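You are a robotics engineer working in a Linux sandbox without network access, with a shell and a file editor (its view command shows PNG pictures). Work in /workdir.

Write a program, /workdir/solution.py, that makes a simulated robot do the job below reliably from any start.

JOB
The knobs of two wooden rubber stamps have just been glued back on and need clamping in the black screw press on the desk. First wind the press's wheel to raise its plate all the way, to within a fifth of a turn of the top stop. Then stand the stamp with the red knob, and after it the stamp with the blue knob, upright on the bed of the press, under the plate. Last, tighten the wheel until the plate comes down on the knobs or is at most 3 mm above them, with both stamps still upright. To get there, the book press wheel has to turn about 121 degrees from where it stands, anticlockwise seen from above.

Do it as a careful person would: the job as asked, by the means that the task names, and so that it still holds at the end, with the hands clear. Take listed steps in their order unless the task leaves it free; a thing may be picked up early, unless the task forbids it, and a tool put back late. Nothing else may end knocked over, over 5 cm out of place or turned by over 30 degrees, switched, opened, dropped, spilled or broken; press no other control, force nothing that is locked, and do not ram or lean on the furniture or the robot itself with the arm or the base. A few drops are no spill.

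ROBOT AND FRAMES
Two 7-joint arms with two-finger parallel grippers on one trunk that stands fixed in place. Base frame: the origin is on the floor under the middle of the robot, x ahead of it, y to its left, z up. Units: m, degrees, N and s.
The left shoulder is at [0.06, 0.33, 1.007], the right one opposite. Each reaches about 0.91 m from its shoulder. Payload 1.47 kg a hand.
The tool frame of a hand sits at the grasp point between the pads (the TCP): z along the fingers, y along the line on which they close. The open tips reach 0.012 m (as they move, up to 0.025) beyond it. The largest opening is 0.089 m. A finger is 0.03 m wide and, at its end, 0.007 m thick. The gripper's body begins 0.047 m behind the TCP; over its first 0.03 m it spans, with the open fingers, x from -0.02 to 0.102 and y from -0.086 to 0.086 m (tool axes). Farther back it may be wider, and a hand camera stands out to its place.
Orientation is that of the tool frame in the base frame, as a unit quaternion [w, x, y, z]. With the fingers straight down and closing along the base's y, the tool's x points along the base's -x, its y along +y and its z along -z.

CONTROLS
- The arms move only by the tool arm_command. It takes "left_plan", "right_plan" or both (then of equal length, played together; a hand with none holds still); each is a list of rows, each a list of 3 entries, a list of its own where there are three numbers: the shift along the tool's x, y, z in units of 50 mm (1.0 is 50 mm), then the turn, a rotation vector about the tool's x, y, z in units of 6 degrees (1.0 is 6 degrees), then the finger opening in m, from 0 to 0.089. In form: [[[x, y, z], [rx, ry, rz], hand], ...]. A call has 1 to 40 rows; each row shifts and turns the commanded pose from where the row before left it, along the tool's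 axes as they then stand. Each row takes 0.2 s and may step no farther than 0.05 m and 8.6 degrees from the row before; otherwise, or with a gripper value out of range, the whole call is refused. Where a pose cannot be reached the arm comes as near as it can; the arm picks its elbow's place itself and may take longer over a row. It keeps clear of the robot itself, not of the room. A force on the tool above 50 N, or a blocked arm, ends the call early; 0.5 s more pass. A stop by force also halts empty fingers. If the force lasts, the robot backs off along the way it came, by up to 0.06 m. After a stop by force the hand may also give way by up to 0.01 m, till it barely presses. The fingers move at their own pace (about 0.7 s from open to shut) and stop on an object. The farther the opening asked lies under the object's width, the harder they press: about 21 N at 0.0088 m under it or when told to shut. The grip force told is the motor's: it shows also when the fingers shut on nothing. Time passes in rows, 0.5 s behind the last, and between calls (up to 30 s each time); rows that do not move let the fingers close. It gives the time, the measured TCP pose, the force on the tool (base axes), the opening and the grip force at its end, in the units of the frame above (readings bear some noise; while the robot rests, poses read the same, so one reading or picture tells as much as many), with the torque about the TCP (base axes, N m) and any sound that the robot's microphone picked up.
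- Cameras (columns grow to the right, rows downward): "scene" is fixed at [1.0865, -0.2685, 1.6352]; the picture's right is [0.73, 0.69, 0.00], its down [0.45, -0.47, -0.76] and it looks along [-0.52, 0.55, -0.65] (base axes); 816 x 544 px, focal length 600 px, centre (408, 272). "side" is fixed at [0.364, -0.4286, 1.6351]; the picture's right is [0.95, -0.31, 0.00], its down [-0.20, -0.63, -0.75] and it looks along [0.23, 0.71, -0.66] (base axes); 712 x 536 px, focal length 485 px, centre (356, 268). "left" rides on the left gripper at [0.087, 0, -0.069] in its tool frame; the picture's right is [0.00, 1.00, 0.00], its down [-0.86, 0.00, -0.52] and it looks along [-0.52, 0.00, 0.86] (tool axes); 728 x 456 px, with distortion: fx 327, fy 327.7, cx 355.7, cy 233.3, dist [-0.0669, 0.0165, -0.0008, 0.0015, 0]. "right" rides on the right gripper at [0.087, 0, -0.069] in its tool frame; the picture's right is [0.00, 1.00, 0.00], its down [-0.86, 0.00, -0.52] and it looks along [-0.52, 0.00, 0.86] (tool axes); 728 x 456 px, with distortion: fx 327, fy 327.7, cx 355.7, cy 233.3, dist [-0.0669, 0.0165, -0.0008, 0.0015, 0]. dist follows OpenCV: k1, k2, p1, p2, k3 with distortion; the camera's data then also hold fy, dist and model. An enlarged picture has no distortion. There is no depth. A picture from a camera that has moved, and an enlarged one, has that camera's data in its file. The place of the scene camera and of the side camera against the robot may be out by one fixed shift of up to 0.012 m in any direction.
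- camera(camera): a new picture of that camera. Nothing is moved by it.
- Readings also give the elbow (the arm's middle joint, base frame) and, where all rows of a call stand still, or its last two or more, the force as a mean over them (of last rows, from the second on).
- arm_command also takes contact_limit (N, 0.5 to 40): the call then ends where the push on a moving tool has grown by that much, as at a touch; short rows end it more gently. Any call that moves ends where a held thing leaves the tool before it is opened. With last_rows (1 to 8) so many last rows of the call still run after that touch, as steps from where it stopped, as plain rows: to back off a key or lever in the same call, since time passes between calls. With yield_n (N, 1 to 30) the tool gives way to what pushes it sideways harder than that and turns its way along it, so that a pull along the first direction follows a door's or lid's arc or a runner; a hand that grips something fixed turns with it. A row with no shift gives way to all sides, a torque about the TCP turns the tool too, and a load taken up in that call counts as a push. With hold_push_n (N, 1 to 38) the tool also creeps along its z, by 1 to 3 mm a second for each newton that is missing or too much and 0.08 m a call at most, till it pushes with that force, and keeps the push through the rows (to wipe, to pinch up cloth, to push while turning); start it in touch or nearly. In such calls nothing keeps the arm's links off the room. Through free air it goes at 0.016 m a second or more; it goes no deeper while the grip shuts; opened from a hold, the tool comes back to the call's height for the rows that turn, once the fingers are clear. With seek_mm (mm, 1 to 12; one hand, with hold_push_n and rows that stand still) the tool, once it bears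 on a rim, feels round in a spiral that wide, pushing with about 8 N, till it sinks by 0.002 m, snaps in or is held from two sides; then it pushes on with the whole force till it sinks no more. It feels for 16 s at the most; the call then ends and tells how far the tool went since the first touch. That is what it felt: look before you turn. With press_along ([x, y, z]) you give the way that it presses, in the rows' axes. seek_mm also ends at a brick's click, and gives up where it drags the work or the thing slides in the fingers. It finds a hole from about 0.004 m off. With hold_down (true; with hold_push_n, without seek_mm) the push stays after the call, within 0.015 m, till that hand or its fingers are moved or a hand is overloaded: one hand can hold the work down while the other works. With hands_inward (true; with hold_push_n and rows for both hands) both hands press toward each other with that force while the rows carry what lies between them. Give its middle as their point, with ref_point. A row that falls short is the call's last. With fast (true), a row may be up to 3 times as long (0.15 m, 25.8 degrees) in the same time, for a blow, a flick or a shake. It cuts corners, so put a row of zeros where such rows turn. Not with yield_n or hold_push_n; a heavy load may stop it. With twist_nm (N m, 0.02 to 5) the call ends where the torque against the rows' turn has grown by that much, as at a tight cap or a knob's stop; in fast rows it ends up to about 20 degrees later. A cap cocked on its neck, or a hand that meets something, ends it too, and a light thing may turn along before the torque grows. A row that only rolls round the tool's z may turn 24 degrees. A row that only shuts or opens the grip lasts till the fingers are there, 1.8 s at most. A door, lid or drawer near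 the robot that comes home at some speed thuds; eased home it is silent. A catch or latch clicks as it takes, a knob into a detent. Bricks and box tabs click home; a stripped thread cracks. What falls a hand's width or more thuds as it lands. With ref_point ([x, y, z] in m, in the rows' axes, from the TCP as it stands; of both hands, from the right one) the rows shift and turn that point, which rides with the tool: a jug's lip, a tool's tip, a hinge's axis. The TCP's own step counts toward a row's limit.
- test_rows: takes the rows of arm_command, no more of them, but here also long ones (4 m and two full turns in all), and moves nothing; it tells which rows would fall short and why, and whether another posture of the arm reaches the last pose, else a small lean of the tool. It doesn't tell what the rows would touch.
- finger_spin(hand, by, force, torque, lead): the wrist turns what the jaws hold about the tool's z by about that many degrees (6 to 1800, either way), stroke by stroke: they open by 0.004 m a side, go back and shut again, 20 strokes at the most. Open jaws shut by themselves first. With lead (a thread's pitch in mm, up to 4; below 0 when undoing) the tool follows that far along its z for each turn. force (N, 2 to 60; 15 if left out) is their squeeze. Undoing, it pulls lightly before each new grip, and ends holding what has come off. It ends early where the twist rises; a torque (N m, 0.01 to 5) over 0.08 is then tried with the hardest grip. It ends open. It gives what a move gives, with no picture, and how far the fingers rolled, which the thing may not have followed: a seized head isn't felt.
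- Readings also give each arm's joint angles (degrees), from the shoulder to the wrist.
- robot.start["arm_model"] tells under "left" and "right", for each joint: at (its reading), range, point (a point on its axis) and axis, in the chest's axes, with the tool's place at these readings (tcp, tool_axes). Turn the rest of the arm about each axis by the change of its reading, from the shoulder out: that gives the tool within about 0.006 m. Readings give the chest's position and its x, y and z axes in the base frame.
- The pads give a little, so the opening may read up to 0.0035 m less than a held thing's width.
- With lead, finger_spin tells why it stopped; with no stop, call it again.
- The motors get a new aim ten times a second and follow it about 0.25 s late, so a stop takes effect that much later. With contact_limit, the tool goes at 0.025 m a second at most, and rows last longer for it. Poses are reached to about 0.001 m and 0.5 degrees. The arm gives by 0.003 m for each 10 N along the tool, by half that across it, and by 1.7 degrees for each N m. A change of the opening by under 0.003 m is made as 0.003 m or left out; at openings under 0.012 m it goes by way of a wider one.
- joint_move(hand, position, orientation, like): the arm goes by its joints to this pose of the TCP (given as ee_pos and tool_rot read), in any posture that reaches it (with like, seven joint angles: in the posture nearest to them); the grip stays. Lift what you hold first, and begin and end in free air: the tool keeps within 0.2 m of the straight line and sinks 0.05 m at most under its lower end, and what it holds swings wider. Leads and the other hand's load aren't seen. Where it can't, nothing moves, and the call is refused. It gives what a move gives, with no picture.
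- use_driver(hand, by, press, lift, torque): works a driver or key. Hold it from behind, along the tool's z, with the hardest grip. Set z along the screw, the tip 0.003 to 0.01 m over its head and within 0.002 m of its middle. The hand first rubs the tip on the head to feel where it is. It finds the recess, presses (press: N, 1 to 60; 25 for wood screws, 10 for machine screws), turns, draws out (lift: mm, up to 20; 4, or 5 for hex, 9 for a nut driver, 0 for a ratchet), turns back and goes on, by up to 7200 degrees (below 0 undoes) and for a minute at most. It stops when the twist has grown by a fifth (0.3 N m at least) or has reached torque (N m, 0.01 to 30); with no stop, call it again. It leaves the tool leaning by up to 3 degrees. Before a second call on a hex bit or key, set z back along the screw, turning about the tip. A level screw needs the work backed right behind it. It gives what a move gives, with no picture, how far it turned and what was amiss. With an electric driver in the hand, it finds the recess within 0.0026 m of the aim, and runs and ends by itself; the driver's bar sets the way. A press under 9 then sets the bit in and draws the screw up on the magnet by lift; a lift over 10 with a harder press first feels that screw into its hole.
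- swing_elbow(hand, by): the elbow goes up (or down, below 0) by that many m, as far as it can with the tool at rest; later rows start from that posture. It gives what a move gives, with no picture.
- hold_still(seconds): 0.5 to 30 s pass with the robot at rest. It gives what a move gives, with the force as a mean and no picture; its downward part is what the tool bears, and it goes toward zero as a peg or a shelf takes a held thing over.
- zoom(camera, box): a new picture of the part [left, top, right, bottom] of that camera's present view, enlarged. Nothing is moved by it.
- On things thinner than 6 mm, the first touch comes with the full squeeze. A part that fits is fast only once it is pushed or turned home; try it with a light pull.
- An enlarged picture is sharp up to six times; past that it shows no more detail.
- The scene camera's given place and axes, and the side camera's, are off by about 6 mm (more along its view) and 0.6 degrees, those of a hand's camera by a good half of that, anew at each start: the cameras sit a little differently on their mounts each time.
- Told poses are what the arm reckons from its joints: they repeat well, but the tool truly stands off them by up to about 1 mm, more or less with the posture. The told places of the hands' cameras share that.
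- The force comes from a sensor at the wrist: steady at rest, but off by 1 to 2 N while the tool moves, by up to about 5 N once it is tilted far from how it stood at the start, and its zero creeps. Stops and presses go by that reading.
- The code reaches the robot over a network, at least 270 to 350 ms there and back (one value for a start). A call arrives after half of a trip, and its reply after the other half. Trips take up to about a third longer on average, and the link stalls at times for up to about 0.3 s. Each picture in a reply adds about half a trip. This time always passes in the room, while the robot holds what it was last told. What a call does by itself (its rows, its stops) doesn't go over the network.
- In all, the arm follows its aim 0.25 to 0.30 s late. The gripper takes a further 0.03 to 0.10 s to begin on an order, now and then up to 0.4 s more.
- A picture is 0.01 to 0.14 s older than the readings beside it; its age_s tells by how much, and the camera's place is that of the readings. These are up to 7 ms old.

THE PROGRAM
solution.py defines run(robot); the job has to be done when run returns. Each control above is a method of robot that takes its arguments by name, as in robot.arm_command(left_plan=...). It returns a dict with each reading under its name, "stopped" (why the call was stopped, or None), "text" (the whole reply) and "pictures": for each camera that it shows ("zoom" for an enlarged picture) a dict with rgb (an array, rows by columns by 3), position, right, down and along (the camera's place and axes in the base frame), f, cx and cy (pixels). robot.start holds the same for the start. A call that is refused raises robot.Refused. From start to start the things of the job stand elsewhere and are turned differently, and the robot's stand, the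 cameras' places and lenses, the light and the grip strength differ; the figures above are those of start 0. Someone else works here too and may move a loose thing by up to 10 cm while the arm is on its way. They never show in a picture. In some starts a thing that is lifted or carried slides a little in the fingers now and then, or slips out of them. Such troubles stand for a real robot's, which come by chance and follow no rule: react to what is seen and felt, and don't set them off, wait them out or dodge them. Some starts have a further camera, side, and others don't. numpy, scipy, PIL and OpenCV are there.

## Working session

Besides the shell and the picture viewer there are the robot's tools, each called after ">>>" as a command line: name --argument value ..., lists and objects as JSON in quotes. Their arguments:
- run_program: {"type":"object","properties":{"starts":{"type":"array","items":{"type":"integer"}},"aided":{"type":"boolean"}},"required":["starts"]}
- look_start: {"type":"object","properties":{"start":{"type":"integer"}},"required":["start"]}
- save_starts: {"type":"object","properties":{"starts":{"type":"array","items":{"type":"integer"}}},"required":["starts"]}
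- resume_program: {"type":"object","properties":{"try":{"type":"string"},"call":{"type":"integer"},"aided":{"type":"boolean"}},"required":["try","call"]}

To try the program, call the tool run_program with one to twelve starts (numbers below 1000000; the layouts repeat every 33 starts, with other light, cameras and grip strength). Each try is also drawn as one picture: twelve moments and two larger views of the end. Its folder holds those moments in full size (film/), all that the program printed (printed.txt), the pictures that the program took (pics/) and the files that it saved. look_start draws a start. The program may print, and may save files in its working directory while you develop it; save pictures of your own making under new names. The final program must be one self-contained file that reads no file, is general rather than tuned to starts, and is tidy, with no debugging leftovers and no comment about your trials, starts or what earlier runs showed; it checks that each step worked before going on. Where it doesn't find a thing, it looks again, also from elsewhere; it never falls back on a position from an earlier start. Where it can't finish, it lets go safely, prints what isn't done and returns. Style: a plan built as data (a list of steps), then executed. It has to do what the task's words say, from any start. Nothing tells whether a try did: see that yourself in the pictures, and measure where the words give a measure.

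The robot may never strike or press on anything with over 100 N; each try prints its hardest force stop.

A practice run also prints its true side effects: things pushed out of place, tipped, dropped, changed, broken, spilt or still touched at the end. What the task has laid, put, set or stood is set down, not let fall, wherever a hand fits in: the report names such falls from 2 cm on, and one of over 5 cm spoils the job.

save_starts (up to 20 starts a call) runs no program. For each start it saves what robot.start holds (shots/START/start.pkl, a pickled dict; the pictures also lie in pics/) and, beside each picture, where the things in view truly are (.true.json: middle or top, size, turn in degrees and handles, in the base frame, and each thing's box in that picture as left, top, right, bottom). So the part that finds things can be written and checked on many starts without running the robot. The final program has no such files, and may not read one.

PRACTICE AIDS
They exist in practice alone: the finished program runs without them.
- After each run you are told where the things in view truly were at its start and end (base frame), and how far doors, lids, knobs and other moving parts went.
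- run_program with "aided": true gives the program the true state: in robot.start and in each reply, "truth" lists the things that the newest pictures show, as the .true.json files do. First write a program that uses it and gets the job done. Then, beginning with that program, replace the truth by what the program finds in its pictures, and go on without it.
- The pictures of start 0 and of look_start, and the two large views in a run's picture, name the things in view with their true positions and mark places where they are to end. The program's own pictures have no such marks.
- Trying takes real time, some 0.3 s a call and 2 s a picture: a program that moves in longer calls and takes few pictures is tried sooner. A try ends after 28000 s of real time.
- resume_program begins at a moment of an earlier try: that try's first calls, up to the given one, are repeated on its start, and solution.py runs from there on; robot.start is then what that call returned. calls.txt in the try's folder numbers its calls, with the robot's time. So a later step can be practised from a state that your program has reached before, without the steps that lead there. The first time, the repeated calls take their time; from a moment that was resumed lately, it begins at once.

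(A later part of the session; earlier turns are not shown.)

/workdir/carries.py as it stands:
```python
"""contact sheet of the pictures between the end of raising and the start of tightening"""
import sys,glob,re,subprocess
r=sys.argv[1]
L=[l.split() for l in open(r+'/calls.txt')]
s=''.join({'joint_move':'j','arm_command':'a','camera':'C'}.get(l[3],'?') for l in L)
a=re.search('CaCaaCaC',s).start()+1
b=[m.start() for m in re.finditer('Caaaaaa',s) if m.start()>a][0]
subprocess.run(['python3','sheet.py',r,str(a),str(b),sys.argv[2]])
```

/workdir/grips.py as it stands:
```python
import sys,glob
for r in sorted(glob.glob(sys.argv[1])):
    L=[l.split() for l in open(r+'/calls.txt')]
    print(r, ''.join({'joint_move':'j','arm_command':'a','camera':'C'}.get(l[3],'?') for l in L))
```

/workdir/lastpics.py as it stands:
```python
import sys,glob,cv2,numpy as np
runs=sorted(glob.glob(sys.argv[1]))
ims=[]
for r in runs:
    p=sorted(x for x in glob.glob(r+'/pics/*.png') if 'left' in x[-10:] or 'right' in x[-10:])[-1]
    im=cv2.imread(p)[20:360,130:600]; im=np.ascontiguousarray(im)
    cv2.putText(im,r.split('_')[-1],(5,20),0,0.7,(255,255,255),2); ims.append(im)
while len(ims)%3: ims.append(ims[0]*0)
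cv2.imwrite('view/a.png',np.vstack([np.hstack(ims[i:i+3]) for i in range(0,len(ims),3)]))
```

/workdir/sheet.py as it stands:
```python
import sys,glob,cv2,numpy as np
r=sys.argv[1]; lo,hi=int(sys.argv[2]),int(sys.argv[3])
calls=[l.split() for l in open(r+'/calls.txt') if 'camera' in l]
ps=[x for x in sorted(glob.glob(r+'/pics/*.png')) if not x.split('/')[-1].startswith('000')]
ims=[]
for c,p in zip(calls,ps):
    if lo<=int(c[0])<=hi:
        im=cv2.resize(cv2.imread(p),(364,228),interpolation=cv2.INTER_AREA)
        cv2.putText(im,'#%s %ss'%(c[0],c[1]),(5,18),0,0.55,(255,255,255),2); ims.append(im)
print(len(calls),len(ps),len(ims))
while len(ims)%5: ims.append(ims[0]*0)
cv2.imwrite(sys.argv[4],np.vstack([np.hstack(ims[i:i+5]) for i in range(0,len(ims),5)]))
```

View /workdir/view/b.png

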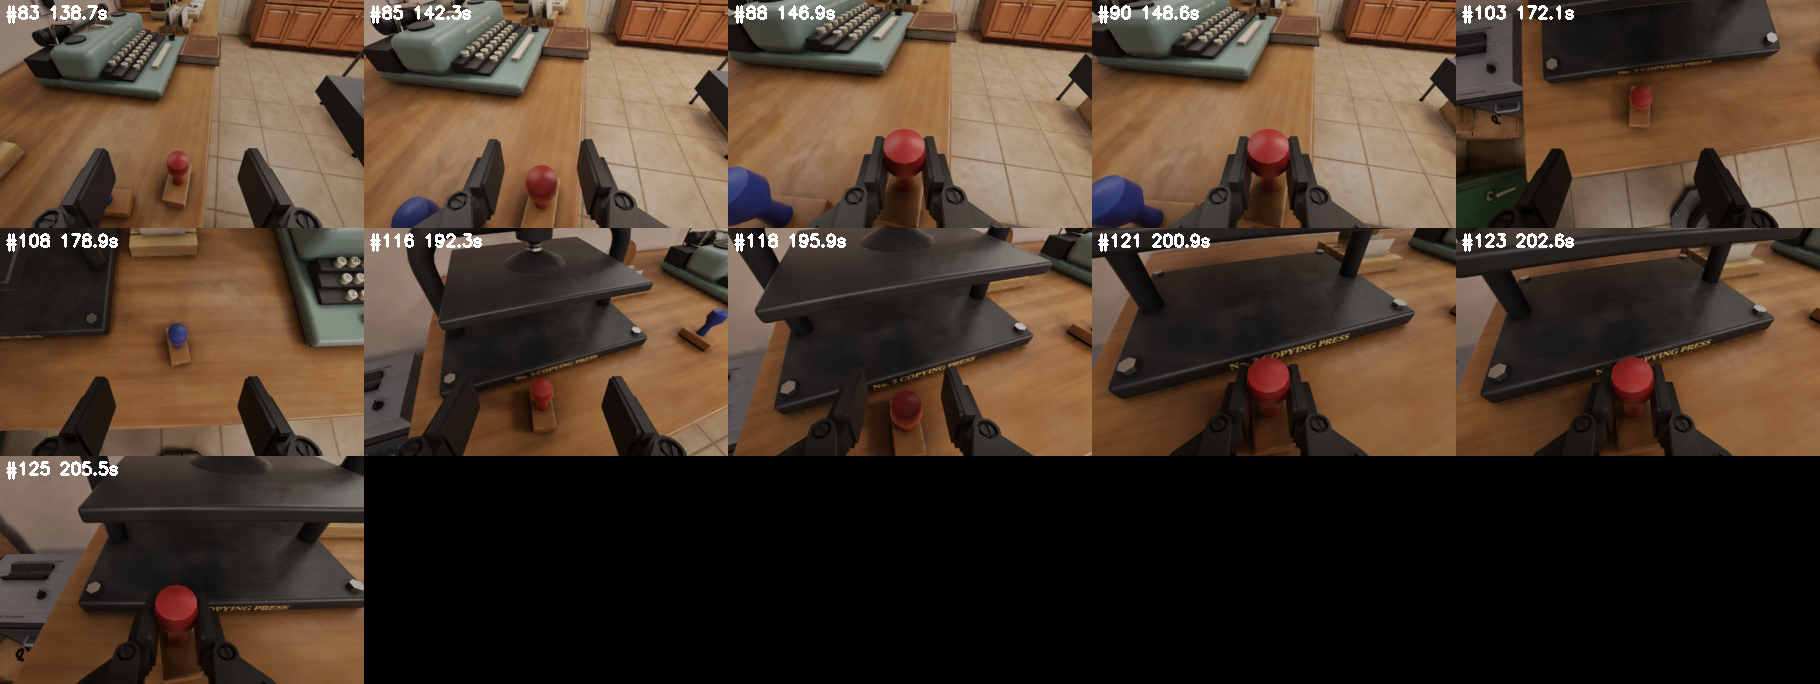

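View /workdir/view/c.png

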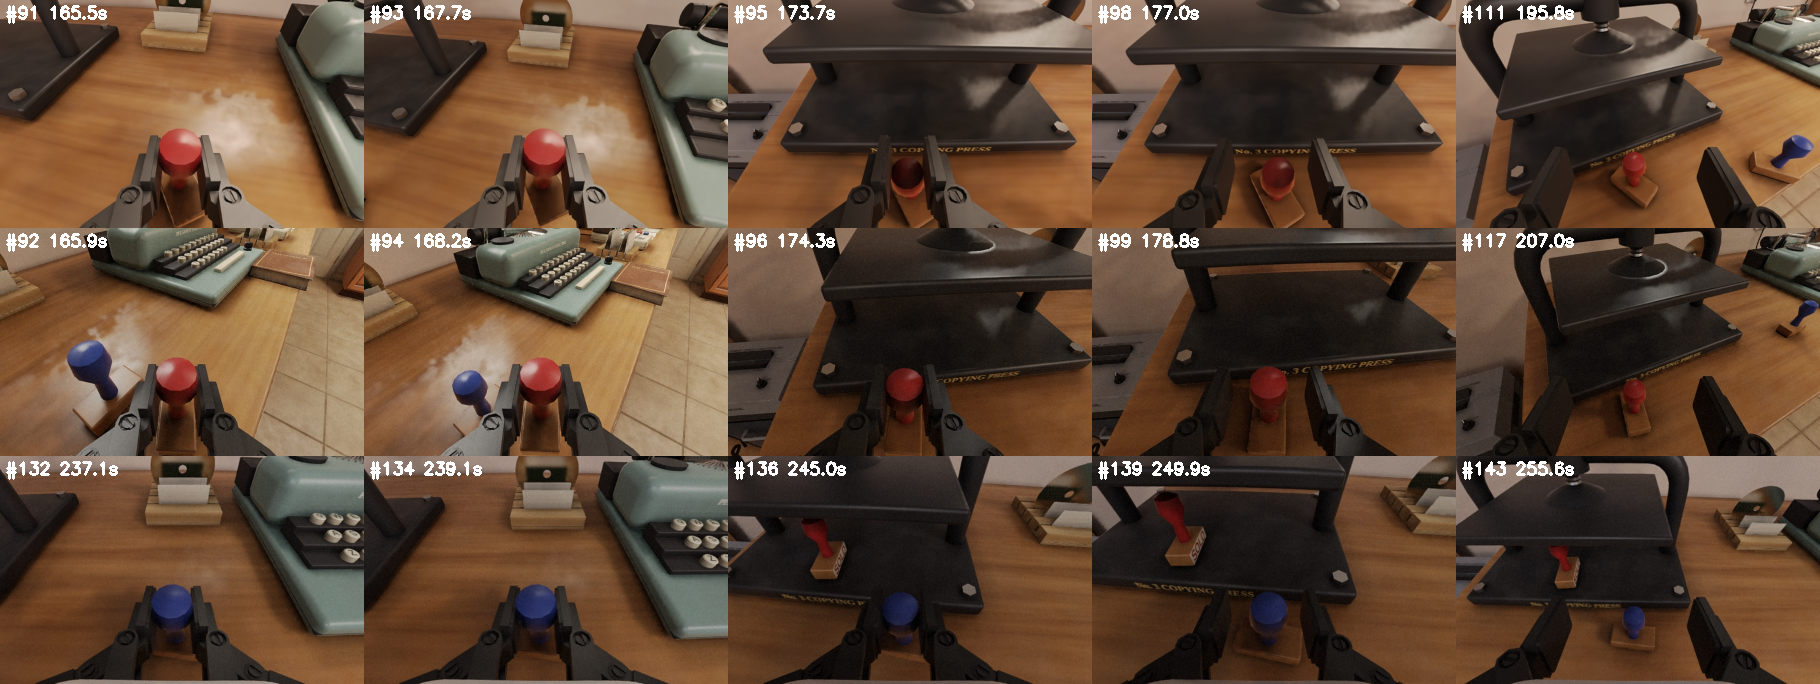

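>>> run_program --starts '[324,325,326,327,328,329,330,331,332,333,334,335]'

```text
start 324: the program ran to its end; ended at 395 s after 230 calls; force stops 0; side effects: none; picture: runs/035_start324/film.png
truly, at the start (base frame, m): book press wheel middle [0.786, 0.365, 1.046], turned to 140.5 degrees (shut 0.0, open 1425.0); sold stamp middle [0.635, 0.075, 0.8], turned -115.0 degrees; paid stamp middle [0.55, 0.265, 0.8], turned 12.0 degrees
truly, at the end (base frame, m): book press wheel middle [0.796, 0.358, 1.046], turned to 293.4 degrees (shut 0.0, open 1425.0); sold stamp middle [0.72, 0.408, 0.825], turned -97.0 degrees; book press bed top [0.79, 0.36, 0.786], turned -90.0 degrees; paid stamp middle [0.717, 0.303, 0.825], turned 50.0 degrees
truly, parts that move: book press wheel turns from 0 (shut) to 1425 (open) degrees: 140.5 at the start, 0.1 to 293.7 on the way, 293.4 at the end; book press platen slides from 0 (shut) to 99 (open) mm: 9.8 at the start, 0 to 20.4 on the way, 20.4 at the end; top low filing cabinet drawer slides from 0 (shut) to 465 (open) mm: 0 at the start, 0 to 0 on the way, 0 at the end; typewriter q key slides from 0 (shut) to 5 (open) mm: -0 at the start, -0 to -0 on the way, -0 at the end; typewriter a key slides from 0 (shut) to 5 (open) mm: -0 at the start, -0 to -0 on the way, -0 at the end; typewriter w key slides from 0 (shut) to 5 (open) mm: -0 at the start, -0 to -0 on the way, -0 at the end; typewriter z key slides from 0 (shut) to 5 (open) mm: -0 at the start, -0 to -0 on the way, -0 at the end; typewriter s key slides from 0 (shut) to 5 (open) mm: -0 at the start, -0 to -0 on the way, -0 at the end
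Done: both stamps stand under the plate, which is down on their knobs.

start 325: the program ran to its end; ended at 459 s after 264 calls; force stops 0; side effects: none; picture: runs/035_start325/film.png
truly, at the start (base frame, m): book press wheel middle [0.786, 0.365, 1.046], turned to 140.5 degrees (shut 0.0, open 1425.0); sold stamp middle [0.539, -0.041, 0.8], turned 127.0 degrees; paid stamp middle [0.638, 0.068, 0.8], turned -67.0 degrees
truly, at the end (base frame, m): book press wheel middle [0.796, 0.357, 1.046], turned to 293.5 degrees (shut 0.0, open 1425.0); sold stamp middle [0.72, 0.416, 0.825], turned -168.0 degrees; book press bed top [0.79, 0.36, 0.786], turned -90.0 degrees; paid stamp middle [0.716, 0.297, 0.825], turned -50.0 degrees
truly, parts that move: book press wheel turns from 0 (shut) to 1425 (open) degrees: 140.5 at the start, 0.1 to 293.7 on the way, 293.5 at the end; book press platen slides from 0 (shut) to 99 (open) mm: 9.8 at the start, 0 to 20.4 on the way, 20.4 at the end; top low filing cabinet drawer slides from 0 (shut) to 465 (open) mm: 0 at the start, 0 to 0 on the way, 0 at the end; typewriter q key slides from 0 (shut) to 5 (open) mm: -0 at the start, -0 to -0 on the way, -0 at the end; typewriter a key slides from 0 (shut) to 5 (open) mm: -0 at the start, -0 to -0 on the way, -0 at the end; typewriter w key slides from 0 (shut) to 5 (open) mm: -0 at the start, -0 to -0 on the way, -0 at the end; typewriter z key slides from 0 (shut) to 5 (open) mm: -0 at the start, -0 to -0 on the way, -0 at the end; typewriter s key slides from 0 (shut) to 5 (open) mm: -0 at the start, -0 to -0 on the way, -0 at the end
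Done: both stamps stand under the plate, which is down on their knobs.

start 326: the program ran to its end; ended at 428 s after 259 calls; force stops 0; side effects: none; picture: runs/035_start326/film.png
truly, at the start (base frame, m): book press wheel middle [0.786, 0.265, 1.046], turned to 140.5 degrees (shut 0.0, open 1425.0); sold stamp middle [0.576, -0.236, 0.8], turned 109.0 degrees; paid stamp middle [0.577, -0.125, 0.8], turned 61.0 degrees
truly, at the end (base frame, m): book press wheel middle [0.796, 0.257, 1.046], turned to 293.4 degrees (shut 0.0, open 1425.0); sold stamp middle [0.719, 0.337, 0.825], turned -167.0 degrees; book press bed top [0.79, 0.26, 0.786], turned -90.0 degrees; paid stamp middle [0.719, 0.225, 0.825], turned 77.0 degrees
truly, parts that move: book press wheel turns from 0 (shut) to 1425 (open) degrees: 140.5 at the start, -0 to 293.8 on the way, 293.4 at the end; book press platen slides from 0 (shut) to 99 (open) mm: 9.8 at the start, 0 to 20.4 on the way, 20.4 at the end; top low filing cabinet drawer slides from 0 (shut) to 465 (open) mm: 0 at the start, 0 to 0 on the way, 0 at the end; typewriter q key slides from 0 (shut) to 5 (open) mm: -0 at the start, -0 to -0 on the way, -0 at the end; typewriter a key slides from 0 (shut) to 5 (open) mm: -0 at the start, -0 to -0 on the way, -0 at the end; typewriter w key slides from 0 (shut) to 5 (open) mm: -0 at the start, -0 to -0 on the way, -0 at the end; typewriter z key slides from 0 (shut) to 5 (open) mm: -0 at the start, -0 to -0 on the way, -0 at the end; typewriter s key slides from 0 (shut) to 5 (open) mm: -0 at the start, -0 to -0 on the way, -0 at the end
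Done: both stamps stand under the plate, which is down on their knobs.

start 327: the program ran to its end; ended at 372 s after 208 calls; force stops 0; side effects: none; picture: runs/035_start327/film.png
truly, at the start (base frame, m): book press wheel middle [0.814, -0.298, 1.046], turned to 140.5 degrees (shut 0.0, open 1425.0); sold stamp middle [0.403, -0.494, 0.8], turned 107.0 degrees; paid stamp middle [0.556, -0.273, 0.8], turned -60.0 degrees
truly, at the end (base frame, m): book press wheel middle [0.815, -0.31, 1.046], turned to 293.4 degrees (shut 0.0, open 1425.0); sold stamp middle [0.803, -0.215, 0.825], turned 134.0 degrees; paid stamp middle [0.731, -0.286, 0.825], turned -31.0 degrees
truly, parts that move: book press wheel turns from 0 (shut) to 1425 (open) degrees: 140.5 at the start, 0 to 293.6 on the way, 293.4 at the end; book press platen slides from 0 (shut) to 99 (open) mm: 9.8 at the start, 0 to 20.4 on the way, 20.4 at the end; top low filing cabinet drawer slides from 0 (shut) to 465 (open) mm: 0 at the start, 0 to 0 on the way, 0 at the end; typewriter q key slides from 0 (shut) to 5 (open) mm: -0 at the start, -0 to -0 on the way, -0 at the end; typewriter a key slides from 0 (shut) to 5 (open) mm: -0 at the start, -0 to -0 on the way, -0 at the end; typewriter z key slides from 0 (shut) to 5 (open) mm: -0 at the start, -0 to -0 on the way, -0 at the end; typewriter w key slides from 0 (shut) to 5 (open) mm: -0 at the start, -0 to -0 on the way, -0 at the end; typewriter s key slides from 0 (shut) to 5 (open) mm: -0 at the start, -0 to -0 on the way, -0 at the end
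Done: both stamps stand under the plate, which is down on their knobs.

start 328: the program ran to its end; ended at 384 s after 209 calls; force stops 0; side effects: none; picture: runs/035_start328/film.png
truly, at the start (base frame, m): book press wheel middle [0.786, 0.365, 1.046], turned to 140.5 degrees (shut 0.0, open 1425.0); sold stamp middle [0.548, 0.013, 0.8], turned 61.0 degrees; paid stamp middle [0.617, 0.098, 0.8], turned 120.0 degrees
truly, at the end (base frame, m): book press wheel middle [0.796, 0.358, 1.046], turned to 293.4 degrees (shut 0.0, open 1425.0); sold stamp middle [0.71, 0.395, 0.825], turned 117.0 degrees; book press bed top [0.79, 0.36, 0.786], turned -90.0 degrees; paid stamp middle [0.711, 0.279, 0.825], turned 157.0 degrees
truly, parts that move: book press wheel turns from 0 (shut) to 1425 (open) degrees: 140.5 at the start, 0.2 to 293.7 on the way, 293.4 at the end; book press platen slides from 0 (shut) to 99 (open) mm: 9.8 at the start, 0 to 20.4 on the way, 20.4 at the end; top low filing cabinet drawer slides from 0 (shut) to 465 (open) mm: 0 at the start, 0 to 0 on the way, 0 at the end; typewriter q key slides from 0 (shut) to 5 (open) mm: -0 at the start, -0 to -0 on the way, -0 at the end; typewriter a key slides from 0 (shut) to 5 (open) mm: -0 at the start, -0 to -0 on the way, -0 at the end; typewriter z key slides from 0 (shut) to 5 (open) mm: -0 at the start, -0 to -0 on the way, -0 at the end; typewriter w key slides from 0 (shut) to 5 (open) mm: -0 at the start, -0 to -0 on the way, -0 at the end; typewriter s key slides from 0 (shut) to 5 (open) mm: -0 at the start, -0 to -0 on the way, -0 at the end
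Done: both stamps stand under the plate, which is down on their knobs.

start 329: the program ran to its end; ended at 391 s after 219 calls; force stops 0; side effects: none; picture: runs/035_start329/film.png
truly, at the start (base frame, m): book press wheel middle [0.786, 0.315, 1.046], turned to 140.5 degrees (shut 0.0, open 1425.0); sold stamp middle [0.578, -0.182, 0.8], turned 137.0 degrees; paid stamp middle [0.528, -0.027, 0.8], turned -105.0 degrees
truly, at the end (base frame, m): book press wheel middle [0.796, 0.307, 1.046], turned to 293.5 degrees (shut 0.0, open 1425.0); sold stamp middle [0.708, 0.374, 0.825], turned 149.0 degrees; book press bed top [0.79, 0.31, 0.786], turned -90.0 degrees; paid stamp middle [0.716, 0.226, 0.825], turned -80.0 degrees
truly, parts that move: book press wheel turns from 0 (shut) to 1425 (open) degrees: 140.5 at the start, -0 to 293.6 on the way, 293.5 at the end; book press platen slides from 0 (shut) to 99 (open) mm: 9.8 at the start, 0 to 20.4 on the way, 20.4 at the end; top low filing cabinet drawer slides from 0 (shut) to 465 (open) mm: 0 at the start, 0 to 0 on the way, 0 at the end; typewriter z key slides from 0 (shut) to 5 (open) mm: -0 at the start, -0 to -0 on the way, -0 at the end; typewriter a key slides from 0 (shut) to 5 (open) mm: -0 at the start, -0 to -0 on the way, -0 at the end; typewriter q key slides from 0 (shut) to 5 (open) mm: -0 at the start, -0 to -0 on the way, -0 at the end; typewriter x key slides from 0 (shut) to 5 (open) mm: -0 at the start, -0 to -0 on the way, -0 at the end; typewriter s key slides from 0 (shut) to 5 (open) mm: -0 at the start, -0 to -0 on the way, -0 at the end
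Done: both stamps stand under the plate, which is down on their knobs.

start 330: the program ran to its end; ended at 424 s after 244 calls; force stops 0; side effects: none; picture: runs/035_start330/film.png
truly, at the start (base frame, m): book press wheel middle [0.786, 0.365, 1.046], turned to 140.5 degrees (shut 0.0, open 1425.0); sold stamp middle [0.59, -0.075, 0.8], turned 127.0 degrees; paid stamp middle [0.63, 0.17, 0.8], turned -64.0 degrees
truly, at the end (base frame, m): book press wheel middle [0.796, 0.357, 1.046], turned to 293.4 degrees (shut 0.0, open 1425.0); sold stamp middle [0.714, 0.424, 0.825], turned -153.0 degrees; book press bed top [0.79, 0.36, 0.786], turned -90.0 degrees; paid stamp middle [0.716, 0.339, 0.825], turned -12.0 degrees
truly, parts that move: book press wheel turns from 0 (shut) to 1425 (open) degrees: 140.5 at the start, -0 to 293.6 on the way, 293.4 at the end; book press platen slides from 0 (shut) to 99 (open) mm: 9.8 at the start, 0 to 20.4 on the way, 20.4 at the end; top low filing cabinet drawer slides from 0 (shut) to 465 (open) mm: 0 at the start, 0 to 0 on the way, 0 at the end; typewriter q key slides from 0 (shut) to 5 (open) mm: -0 at the start, -0 to -0 on the way, -0 at the end; typewriter a key slides from 0 (shut) to 5 (open) mm: -0 at the start, -0 to -0 on the way, -0 at the end; typewriter w key slides from 0 (shut) to 5 (open) mm: -0 at the start, -0 to -0 on the way, -0 at the end; typewriter z key slides from 0 (shut) to 5 (open) mm: -0 at the start, -0 to -0 on the way, -0 at the end; typewriter s key slides from 0 (shut) to 5 (open) mm: -0 at the start, -0 to -0 on the way, -0 at the end
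Done: both stamps stand under the plate, which is down on their knobs.

start 331: the program ran to its end; ended at 360 s after 199 calls; force stops 0; side effects: none; picture: runs/035_start331/film.png
truly, at the start (base frame, m): book press wheel middle [0.786, 0.215, 1.046], turned to 140.5 degrees (shut 0.0, open 1425.0); sold stamp middle [0.538, -0.171, 0.8], turned 121.0 degrees; paid stamp middle [0.639, 0.078, 0.8], turned -101.0 degrees
truly, at the end (base frame, m): book press wheel middle [0.796, 0.208, 1.046], turned to 293.5 degrees (shut 0.0, open 1425.0); sold stamp middle [0.709, 0.247, 0.825], turned 116.0 degrees; book press bed top [0.79, 0.21, 0.786], turned -90.0 degrees; paid stamp middle [0.717, 0.134, 0.825], turned -127.0 degrees
truly, parts that move: book press wheel turns from 0 (shut) to 1425 (open) degrees: 140.5 at the start, 0 to 293.7 on the way, 293.5 at the end; book press platen slides from 0 (shut) to 99 (open) mm: 9.8 at the start, 0 to 20.4 on the way, 20.4 at the end; top low filing cabinet drawer slides from 0 (shut) to 465 (open) mm: 0 at the start, 0 to 0 on the way, 0 at the end; typewriter q key slides from 0 (shut) to 5 (open) mm: -0 at the start, -0 to -0 on the way, -0 at the end; typewriter a key slides from 0 (shut) to 5 (open) mm: -0 at the start, -0 to -0 on the way, -0 at the end; typewriter z key slides from 0 (shut) to 5 (open) mm: -0 at the start, -0 to -0 on the way, -0 at the end; typewriter w key slides from 0 (shut) to 5 (open) mm: -0 at the start, -0 to -0 on the way, -0 at the end; typewriter s key slides from 0 (shut) to 5 (open) mm: -0 at the start, -0 to -0 on the way, -0 at the end
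Done: both stamps stand under the plate, which is down on their knobs.

start 332: the program ran to its end; ended at 381 s after 217 calls; force stops 0; side effects: none; picture: runs/035_start332/film.png
truly, at the start (base frame, m): book press wheel middle [0.786, 0.315, 1.046], turned to 140.5 degrees (shut 0.0, open 1425.0); sold stamp middle [0.603, 0.003, 0.8], turned -48.0 degrees; paid stamp middle [0.563, 0.129, 0.8], turned -83.0 degrees
truly, at the end (base frame, m): book press wheel middle [0.796, 0.308, 1.046], turned to 293.5 degrees (shut 0.0, open 1425.0); sold stamp middle [0.707, 0.369, 0.825], turned -10.0 degrees; book press bed top [0.79, 0.31, 0.786], turned -90.0 degrees; paid stamp middle [0.708, 0.237, 0.825], turned -71.0 degrees
truly, parts that move: book press wheel turns from 0 (shut) to 1425 (open) degrees: 140.5 at the start, 0 to 293.5 on the way, 293.5 at the end; book press platen slides from 0 (shut) to 99 (open) mm: 9.8 at the start, 0 to 20.4 on the way, 20.4 at the end; top low filing cabinet drawer slides from 0 (shut) to 465 (open) mm: 0 at the start, 0 to 0 on the way, 0 at the end; typewriter q key slides from 0 (shut) to 5 (open) mm: -0 at the start, -0 to -0 on the way, -0 at the end; typewriter a key slides from 0 (shut) to 5 (open) mm: -0 at the start, -0 to -0 on the way, -0 at the end; typewriter z key slides from 0 (shut) to 5 (open) mm: -0 at the start, -0 to -0 on the way, -0 at the end; typewriter w key slides from 0 (shut) to 5 (open) mm: -0 at the start, -0 to -0 on the way, -0 at the end; typewriter s key slides from 0 (shut) to 5 (open) mm: -0 at the start, -0 to -0 on the way, -0 at the end
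Done: both stamps stand under the plate, which is down on their knobs.

start 333: the program ran to its end; ended at 549 s after 321 calls; force stops 0; side effects: none; picture: runs/035_start333/film.png
truly, at the start (base frame, m): book press wheel middle [0.786, 0.315, 1.046], turned to 140.5 degrees (shut 0.0, open 1425.0); sold stamp middle [0.638, -0.076, 0.8], turned -178.0 degrees; paid stamp middle [0.53, 0.087, 0.8], turned -107.0 degrees
truly, at the end (base frame, m): book press wheel middle [0.796, 0.307, 1.046], turned to 293.4 degrees (shut 0.0, open 1425.0); sold stamp middle [0.719, 0.379, 0.825], turned 174.0 degrees; book press bed top [0.79, 0.31, 0.786], turned -90.0 degrees; paid stamp middle [0.717, 0.273, 0.825], turned -78.0 degrees
truly, parts that move: book press wheel turns from 0 (shut) to 1425 (open) degrees: 140.5 at the start, 0 to 293.7 on the way, 293.4 at the end; book press platen slides from 0 (shut) to 99 (open) mm: 9.8 at the start, 0 to 20.4 on the way, 20.4 at the end; top low filing cabinet drawer slides from 0 (shut) to 465 (open) mm: 0 at the start, 0 to 0 on the way, 0 at the end; typewriter q key slides from 0 (shut) to 5 (open) mm: -0 at the start, -0 to -0 on the way, -0 at the end; typewriter a key slides from 0 (shut) to 5 (open) mm: -0 at the start, -0 to -0 on the way, -0 at the end; typewriter w key slides from 0 (shut) to 5 (open) mm: -0 at the start, -0 to -0 on the way, -0 at the end; typewriter z key slides from 0 (shut) to 5 (open) mm: -0 at the start, -0 to -0 on the way, -0 at the end; typewriter s key slides from 0 (shut) to 5 (open) mm: -0 at the start, -0 to -0 on the way, -0 at the end
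Done: both stamps stand under the plate, which is down on their knobs.

start 334: the program ran to its end; ended at 416 s after 233 calls; force stops 0; side effects: none; picture: runs/035_start334/film.png
truly, at the start (base frame, m): book press wheel middle [0.786, 0.315, 1.046], turned to 140.5 degrees (shut 0.0, open 1425.0); sold stamp middle [0.639, -0.031, 0.8], turned -84.0 degrees; paid stamp middle [0.575, 0.039, 0.8], turned 122.0 degrees
truly, at the end (base frame, m): book press wheel middle [0.796, 0.307, 1.046], turned to 293.4 degrees (shut 0.0, open 1425.0); sold stamp middle [0.711, 0.358, 0.825], turned -104.0 degrees; paid stamp middle [0.715, 0.25, 0.825], turned 127.0 degrees
truly, parts that move: book press wheel turns from 0 (shut) to 1425 (open) degrees: 140.5 at the start, 0.1 to 293.4 on the way, 293.4 at the end; book press platen slides from 0 (shut) to 99 (open) mm: 9.8 at the start, 0 to 20.4 on the way, 20.4 at the end; top low filing cabinet drawer slides from 0 (shut) to 465 (open) mm: 0 at the start, 0 to 0 on the way, 0 at the end; typewriter q key slides from 0 (shut) to 5 (open) mm: -0 at the start, -0 to -0 on the way, -0 at the end; typewriter a key slides from 0 (shut) to 5 (open) mm: -0 at the start, -0 to -0 on the way, -0 at the end; typewriter z key slides from 0 (shut) to 5 (open) mm: -0 at the start, -0 to -0 on the way, -0 at the end; typewriter w key slides from 0 (shut) to 5 (open) mm: -0 at the start, -0 to -0 on the way, -0 at the end; typewriter s key slides from 0 (shut) to 5 (open) mm: -0 at the start, -0 to -0 on the way, -0 at the end
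Done: both stamps stand under the plate, which is down on their knobs.

start 335: the program ran to its end; ended at 657 s after 362 calls; force stops 0; side effects: none; picture: runs/035_start335/film.png
truly, at the start (base frame, m): book press wheel middle [0.786, 0.265, 1.046], turned to 140.5 degrees (shut 0.0, open 1425.0); sold stamp middle [0.592, -0.092, 0.8], turned 154.0 degrees; paid stamp middle [0.632, 0.177, 0.8], turned -120.0 degrees
truly, at the end (base frame, m): book press wheel middle [0.796, 0.257, 1.046], turned to 293.4 degrees (shut 0.0, open 1425.0); sold stamp middle [0.711, 0.329, 0.825], turned 168.0 degrees; book press bed top [0.79, 0.26, 0.786], turned -90.0 degrees; paid stamp middle [0.713, 0.206, 0.825], turned 179.0 degrees
truly, parts that move: book press wheel turns from 0 (shut) to 1425 (open) degrees: 140.5 at the start, 0 to 293.8 on the way, 293.4 at the end; book press platen slides from 0 (shut) to 99 (open) mm: 9.8 at the start, 0 to 20.4 on the way, 20.4 at the end; top low filing cabinet drawer slides from 0 (shut) to 465 (open) mm: 0 at the start, 0 to 0 on the way, 0 at the end; typewriter q key slides from 0 (shut) to 5 (open) mm: -0 at the start, -0 to -0 on the way, -0 at the end; typewriter a key slides from 0 (shut) to 5 (open) mm: -0 at the start, -0 to -0 on the way, -0 at the end; typewriter z key slides from 0 (shut) to 5 (open) mm: -0 at the start, -0 to -0 on the way, -0 at the end; typewriter w key slides from 0 (shut) to 5 (open) mm: -0 at the start, -0 to -0 on the way, -0 at the end; typewriter s key slides from 0 (shut) to 5 (open) mm: -0 at the start, -0 to -0 on the way, -0 at the end
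Done: both stamps stand under the plate, which is down on their knobs.
```

```bash
cd /workdir && python3 lastpics.py 'runs/035_*' && python3 grips.py 'runs/035_*' | sed -E 's/j+/_/g' && python3 kl2.py 'runs/035_*' && python3 carries.py runs/035_start333 view/b.png && python3 carries.py runs/035_start335 view/c.png
```

```text
runs/035_start324 _C_C_Caaa_CaaaaaaCaaaaCa_aCaaaaaaCaaaaCaaaaCa_aC_C_CaCaaCaCaCaaaaCa_aCaCaaCaCaCaaaaCa_aC_CaaaaaaCaaaaCa_aCaaaaaaCaaaaCaaaaCaaaaCaaaaCaaaaCaaaaCa_aC_
runs/035_start325 _C_C_Caaa_CaaaaaaCa_aCaaaaaaCaaaaCaaaaCaaaaCa_aC_C_CaCaaCaCaCaaaaCa_aCaCaaCaCaCaaaaCa_aCaCaaCaCaaCa_aCaCaaCaCaCaaaaCa_aC_CaaaaaaCaaaaCaaaaCaaaaCaaaaCaaaaCaaaaCaaaaCaaaaCa_aC_
runs/035_start326 _C_C_Caaa_CaaaaaaCaaaaCaaaaCaaaaCaaaaCa_aC_C_CaCaaCaCaCaaaCa_aCaCaaCaCaCaaaaCa_aCaCaaCaCaaaCa_aCaCaaCaCaCaaaaCa_aC_CaaaaaaCaaaaCaaaaCa_aCaaaaaaCaaaaCaaaaCaaaaCaaaaCaaaaCa_aC_
runs/035_start327 _C_C_Caaa_CaaaaaaCaaaaCaaaaCaaaaCaaaaCa_aC_C_CaCaaCaCaCaaaaCa_aCaCaaCaCaCaaaaCa_aC_CaaaaaaCaaaaCaaaaCaaaaCaaaaCaaaaCaaaaCaaaaCaaaaCa_aC_
runs/035_start328 _C_C_Caaa_CaaaaaaCaaaaCaaaaCaaaaCaaaaCaaaaCa_aC_C_CaCaaCaCaCaaaaCa_aCaCaaCaCaCaaaaCa_aC_CaaaaaaCaaaaCaaaaCaaaaCaaaaCaaaaCaaaaCaaaaCaaaaCa_aC_
runs/035_start329 _C_C_Caaa_CaaaaaaCaaaaCa_aCaaaaaaCaaaaCaaaaCa_aC_C_CaCaaCaCaCaaaaCa_aCaCaaCaCaCaaaaCa_aC_CaaaaaaCaaaaCaaaaCaaaaCaaaaCaaaaCaaaaCaaaaCaaaaCa_aC_
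runs/035_start330 _C_C_Caaa_CaaaaaaCaaaaCaaaaCaaaaCaaaaCa_aC_C_CaCaaCaCaCaaaaCa_aCaCaaCaCaCaaCa_aCaCaaCaCaCaaaaaCa_aCaCaaCaCaCaaaaCa_aC_CaaaaaaCaaaaCaaaaCaaaaCaaaaCaaaaCaaaaCaaaaCaaaaCa_aC_
runs/035_start331 _C_C_Caaa_CaaaaaaCaaaaCaaaaCaaaaCaaaaCa_aC_C_CaCaaCaCaCaaaaaCa_aCaCaaCaCaCaaaaCa_aC_CaaaaaaCaaaaCaaaaCaaaaCaaaaCaaaaCaaaaCaaaaCaaaaCa_aC_
runs/035_start332 _C_C_Caaa_CaaaaaaCaaaaCa_aCaaaaaaCaaaaCaaaaCa_aC_C_CaCaaCaCaCaaaaCa_aCaCaaCaCaCaaaaCa_aC_CaaaaaaCaaaaCaaaaCaaaaCaaaaCaaaaCaaaaCaaaaCaaaaCa_aC_
runs/035_start333 _C_C_Caaa_CaaaaaaCaaaaCaaaaCaaaaCaaaaCa_aC_C_CaCaaCaCaaaCa_aCaCaaCaCaaa_aC_C_CaaaCaaCaaaCa_aC_C_CaCaaCaaCaaaCa_aC_CaCaaCaCaCaaaaCa_aCaCaaCaCaCaaaaCa_aC_CaaaaaaCaaaaCaaaaCaaaaCaaaaCaaaaCaaaaCaaaaCaaaaCa_aC_
runs/035_start334 _C_C_Caaa_CaaaaaaCaaaaCa_aCaaaaaaCa_aCaaaaaaCaaaaCa_aC_C_CaCaaCaCaCaaaaCa_aCaCaaCaCaCaaaaCa_aC_CaaaaaaCaaaaCa_aCaaaaaaCaaaaCaaaaCaaaaCaaaaCaaaaCaaaaCaaaaCa_aC_
runs/035_start335 _C_C_Caaa_CaaaaaaCaaaaCaaaaCaaaaCaaaaCa_aC_C_CaCaaCaCaaa_aC_C_CaCaaCaaCaaaCa_aCaCaaCaCaaa_aC_CCa_CaCaa_aC_CaCaaCaaCaaaCa_aCaCaaCaCaCaaCa_aCaCaaCaCaCaaaaCa_aCaCaaCaCaCaaaaCa_aC_CaaaaaaCa_aCaaaaaaCaaaaCaaaaCaaaaCaaaaCaaaaCaaaaCaaaaCa_aC_
runs/035_start324 98 red [ 96. 100. 101.]    1.0    0.5    0.5
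runs/035_start324 117 blue [ 96.  99. 100.]    1.0    1.0    0.0
runs/035_start325 100 red [92. 95. 95.]   -3.9   -3.9   -3.9
runs/035_start325 118 red [93. 96. 97.]    0.3    0.0   -0.5
runs/035_start325 138 blue [93. 95. 96.]   -8.3   -8.3   -8.3
runs/035_start325 152 blue [92. 95. 96.]    1.0    1.0    0.0
runs/035_start326 82 red [75. 81. 82.]    4.4    1.5    0.5
runs/035_start326 108 red [94. 98. 98.]    1.0    0.5    0.0
runs/035_start326 140 blue [93. 96. 97.]   -8.8   -9.3   -9.3
runs/035_start326 155 blue [94. 96. 98.]    1.5    1.5    0.0
runs/035_start327 85 red [94. 98. 99.]    2.0    1.0    0.5
runs/035_start327 104 blue [ 96.  99. 100.]    1.0    1.5    1.0
runs/035_start328 94 red [86. 93. 95.]    6.8    2.4    1.0
runs/035_start328 113 blue [93. 96. 96.]   -0.5    1.0    0.5
runs/035_start329 95 red [91. 94. 95.]    1.0    1.5    1.0
runs/035_start329 121 blue [95. 98. 99.]    1.0    1.5    0.5
runs/035_start330 93 red [ 97.  99. 100.]    0.0    0.5    0.5
runs/035_start330 112 blue [90. 93. 93.]  -26.9  -28.3  -27.8
runs/035_start330 128 blue [91. 94. 94.]    0.0    0.0    0.0
runs/035_start330 147 blue [93. 96. 96.]    0.0    0.5    0.5
runs/035_start331 91 red [92. 96. 97.]    0.5   -0.5   -1.0
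runs/035_start331 112 blue [94. 97. 97.]    0.0    0.0    0.0
runs/035_start332 95 red [93. 96. 97.]   -1.0    0.5    0.5
runs/035_start332 114 blue [93. 96. 97.]    1.0    1.0    0.0
runs/035_start333 83 red [91. 94. 94.]   -7.8   -8.3   -8.3
runs/035_start333 98 red [90. 93. 94.]    0.0    0.0    0.0
runs/035_start333 170 red [ 98. 102. 102.]    1.5    1.5    1.5
runs/035_start333 196 red [94. 98. 98.]    0.0   -0.5    0.0
runs/035_start333 224 blue [94. 97. 98.]    1.0    0.5    0.0
runs/035_start334 100 red [93. 96. 97.]    1.0    1.0    0.5
runs/035_start334 126 blue [ 96.  99. 100.]    1.0    1.0    0.0
runs/035_start335 81 red [89. 92. 92.]    0.0   -0.5    0.0
runs/035_start335 109 red [92. 95. 98.]    1.5    2.0   -1.0
runs/035_start335 136 red [ 96.  99. 100.]    0.0    0.0    0.0
runs/035_start335 190 red [92. 95. 95.]    0.5    0.5    0.0
runs/035_start335 217 red [92. 95. 95.]    7.8    7.8    7.8
runs/035_start335 234 red [92. 95. 95.]    0.0    0.0    0.0
runs/035_start335 264 blue [94. 97. 97.]    0.0    0.0    0.0
58 58 36
68 68 45
```

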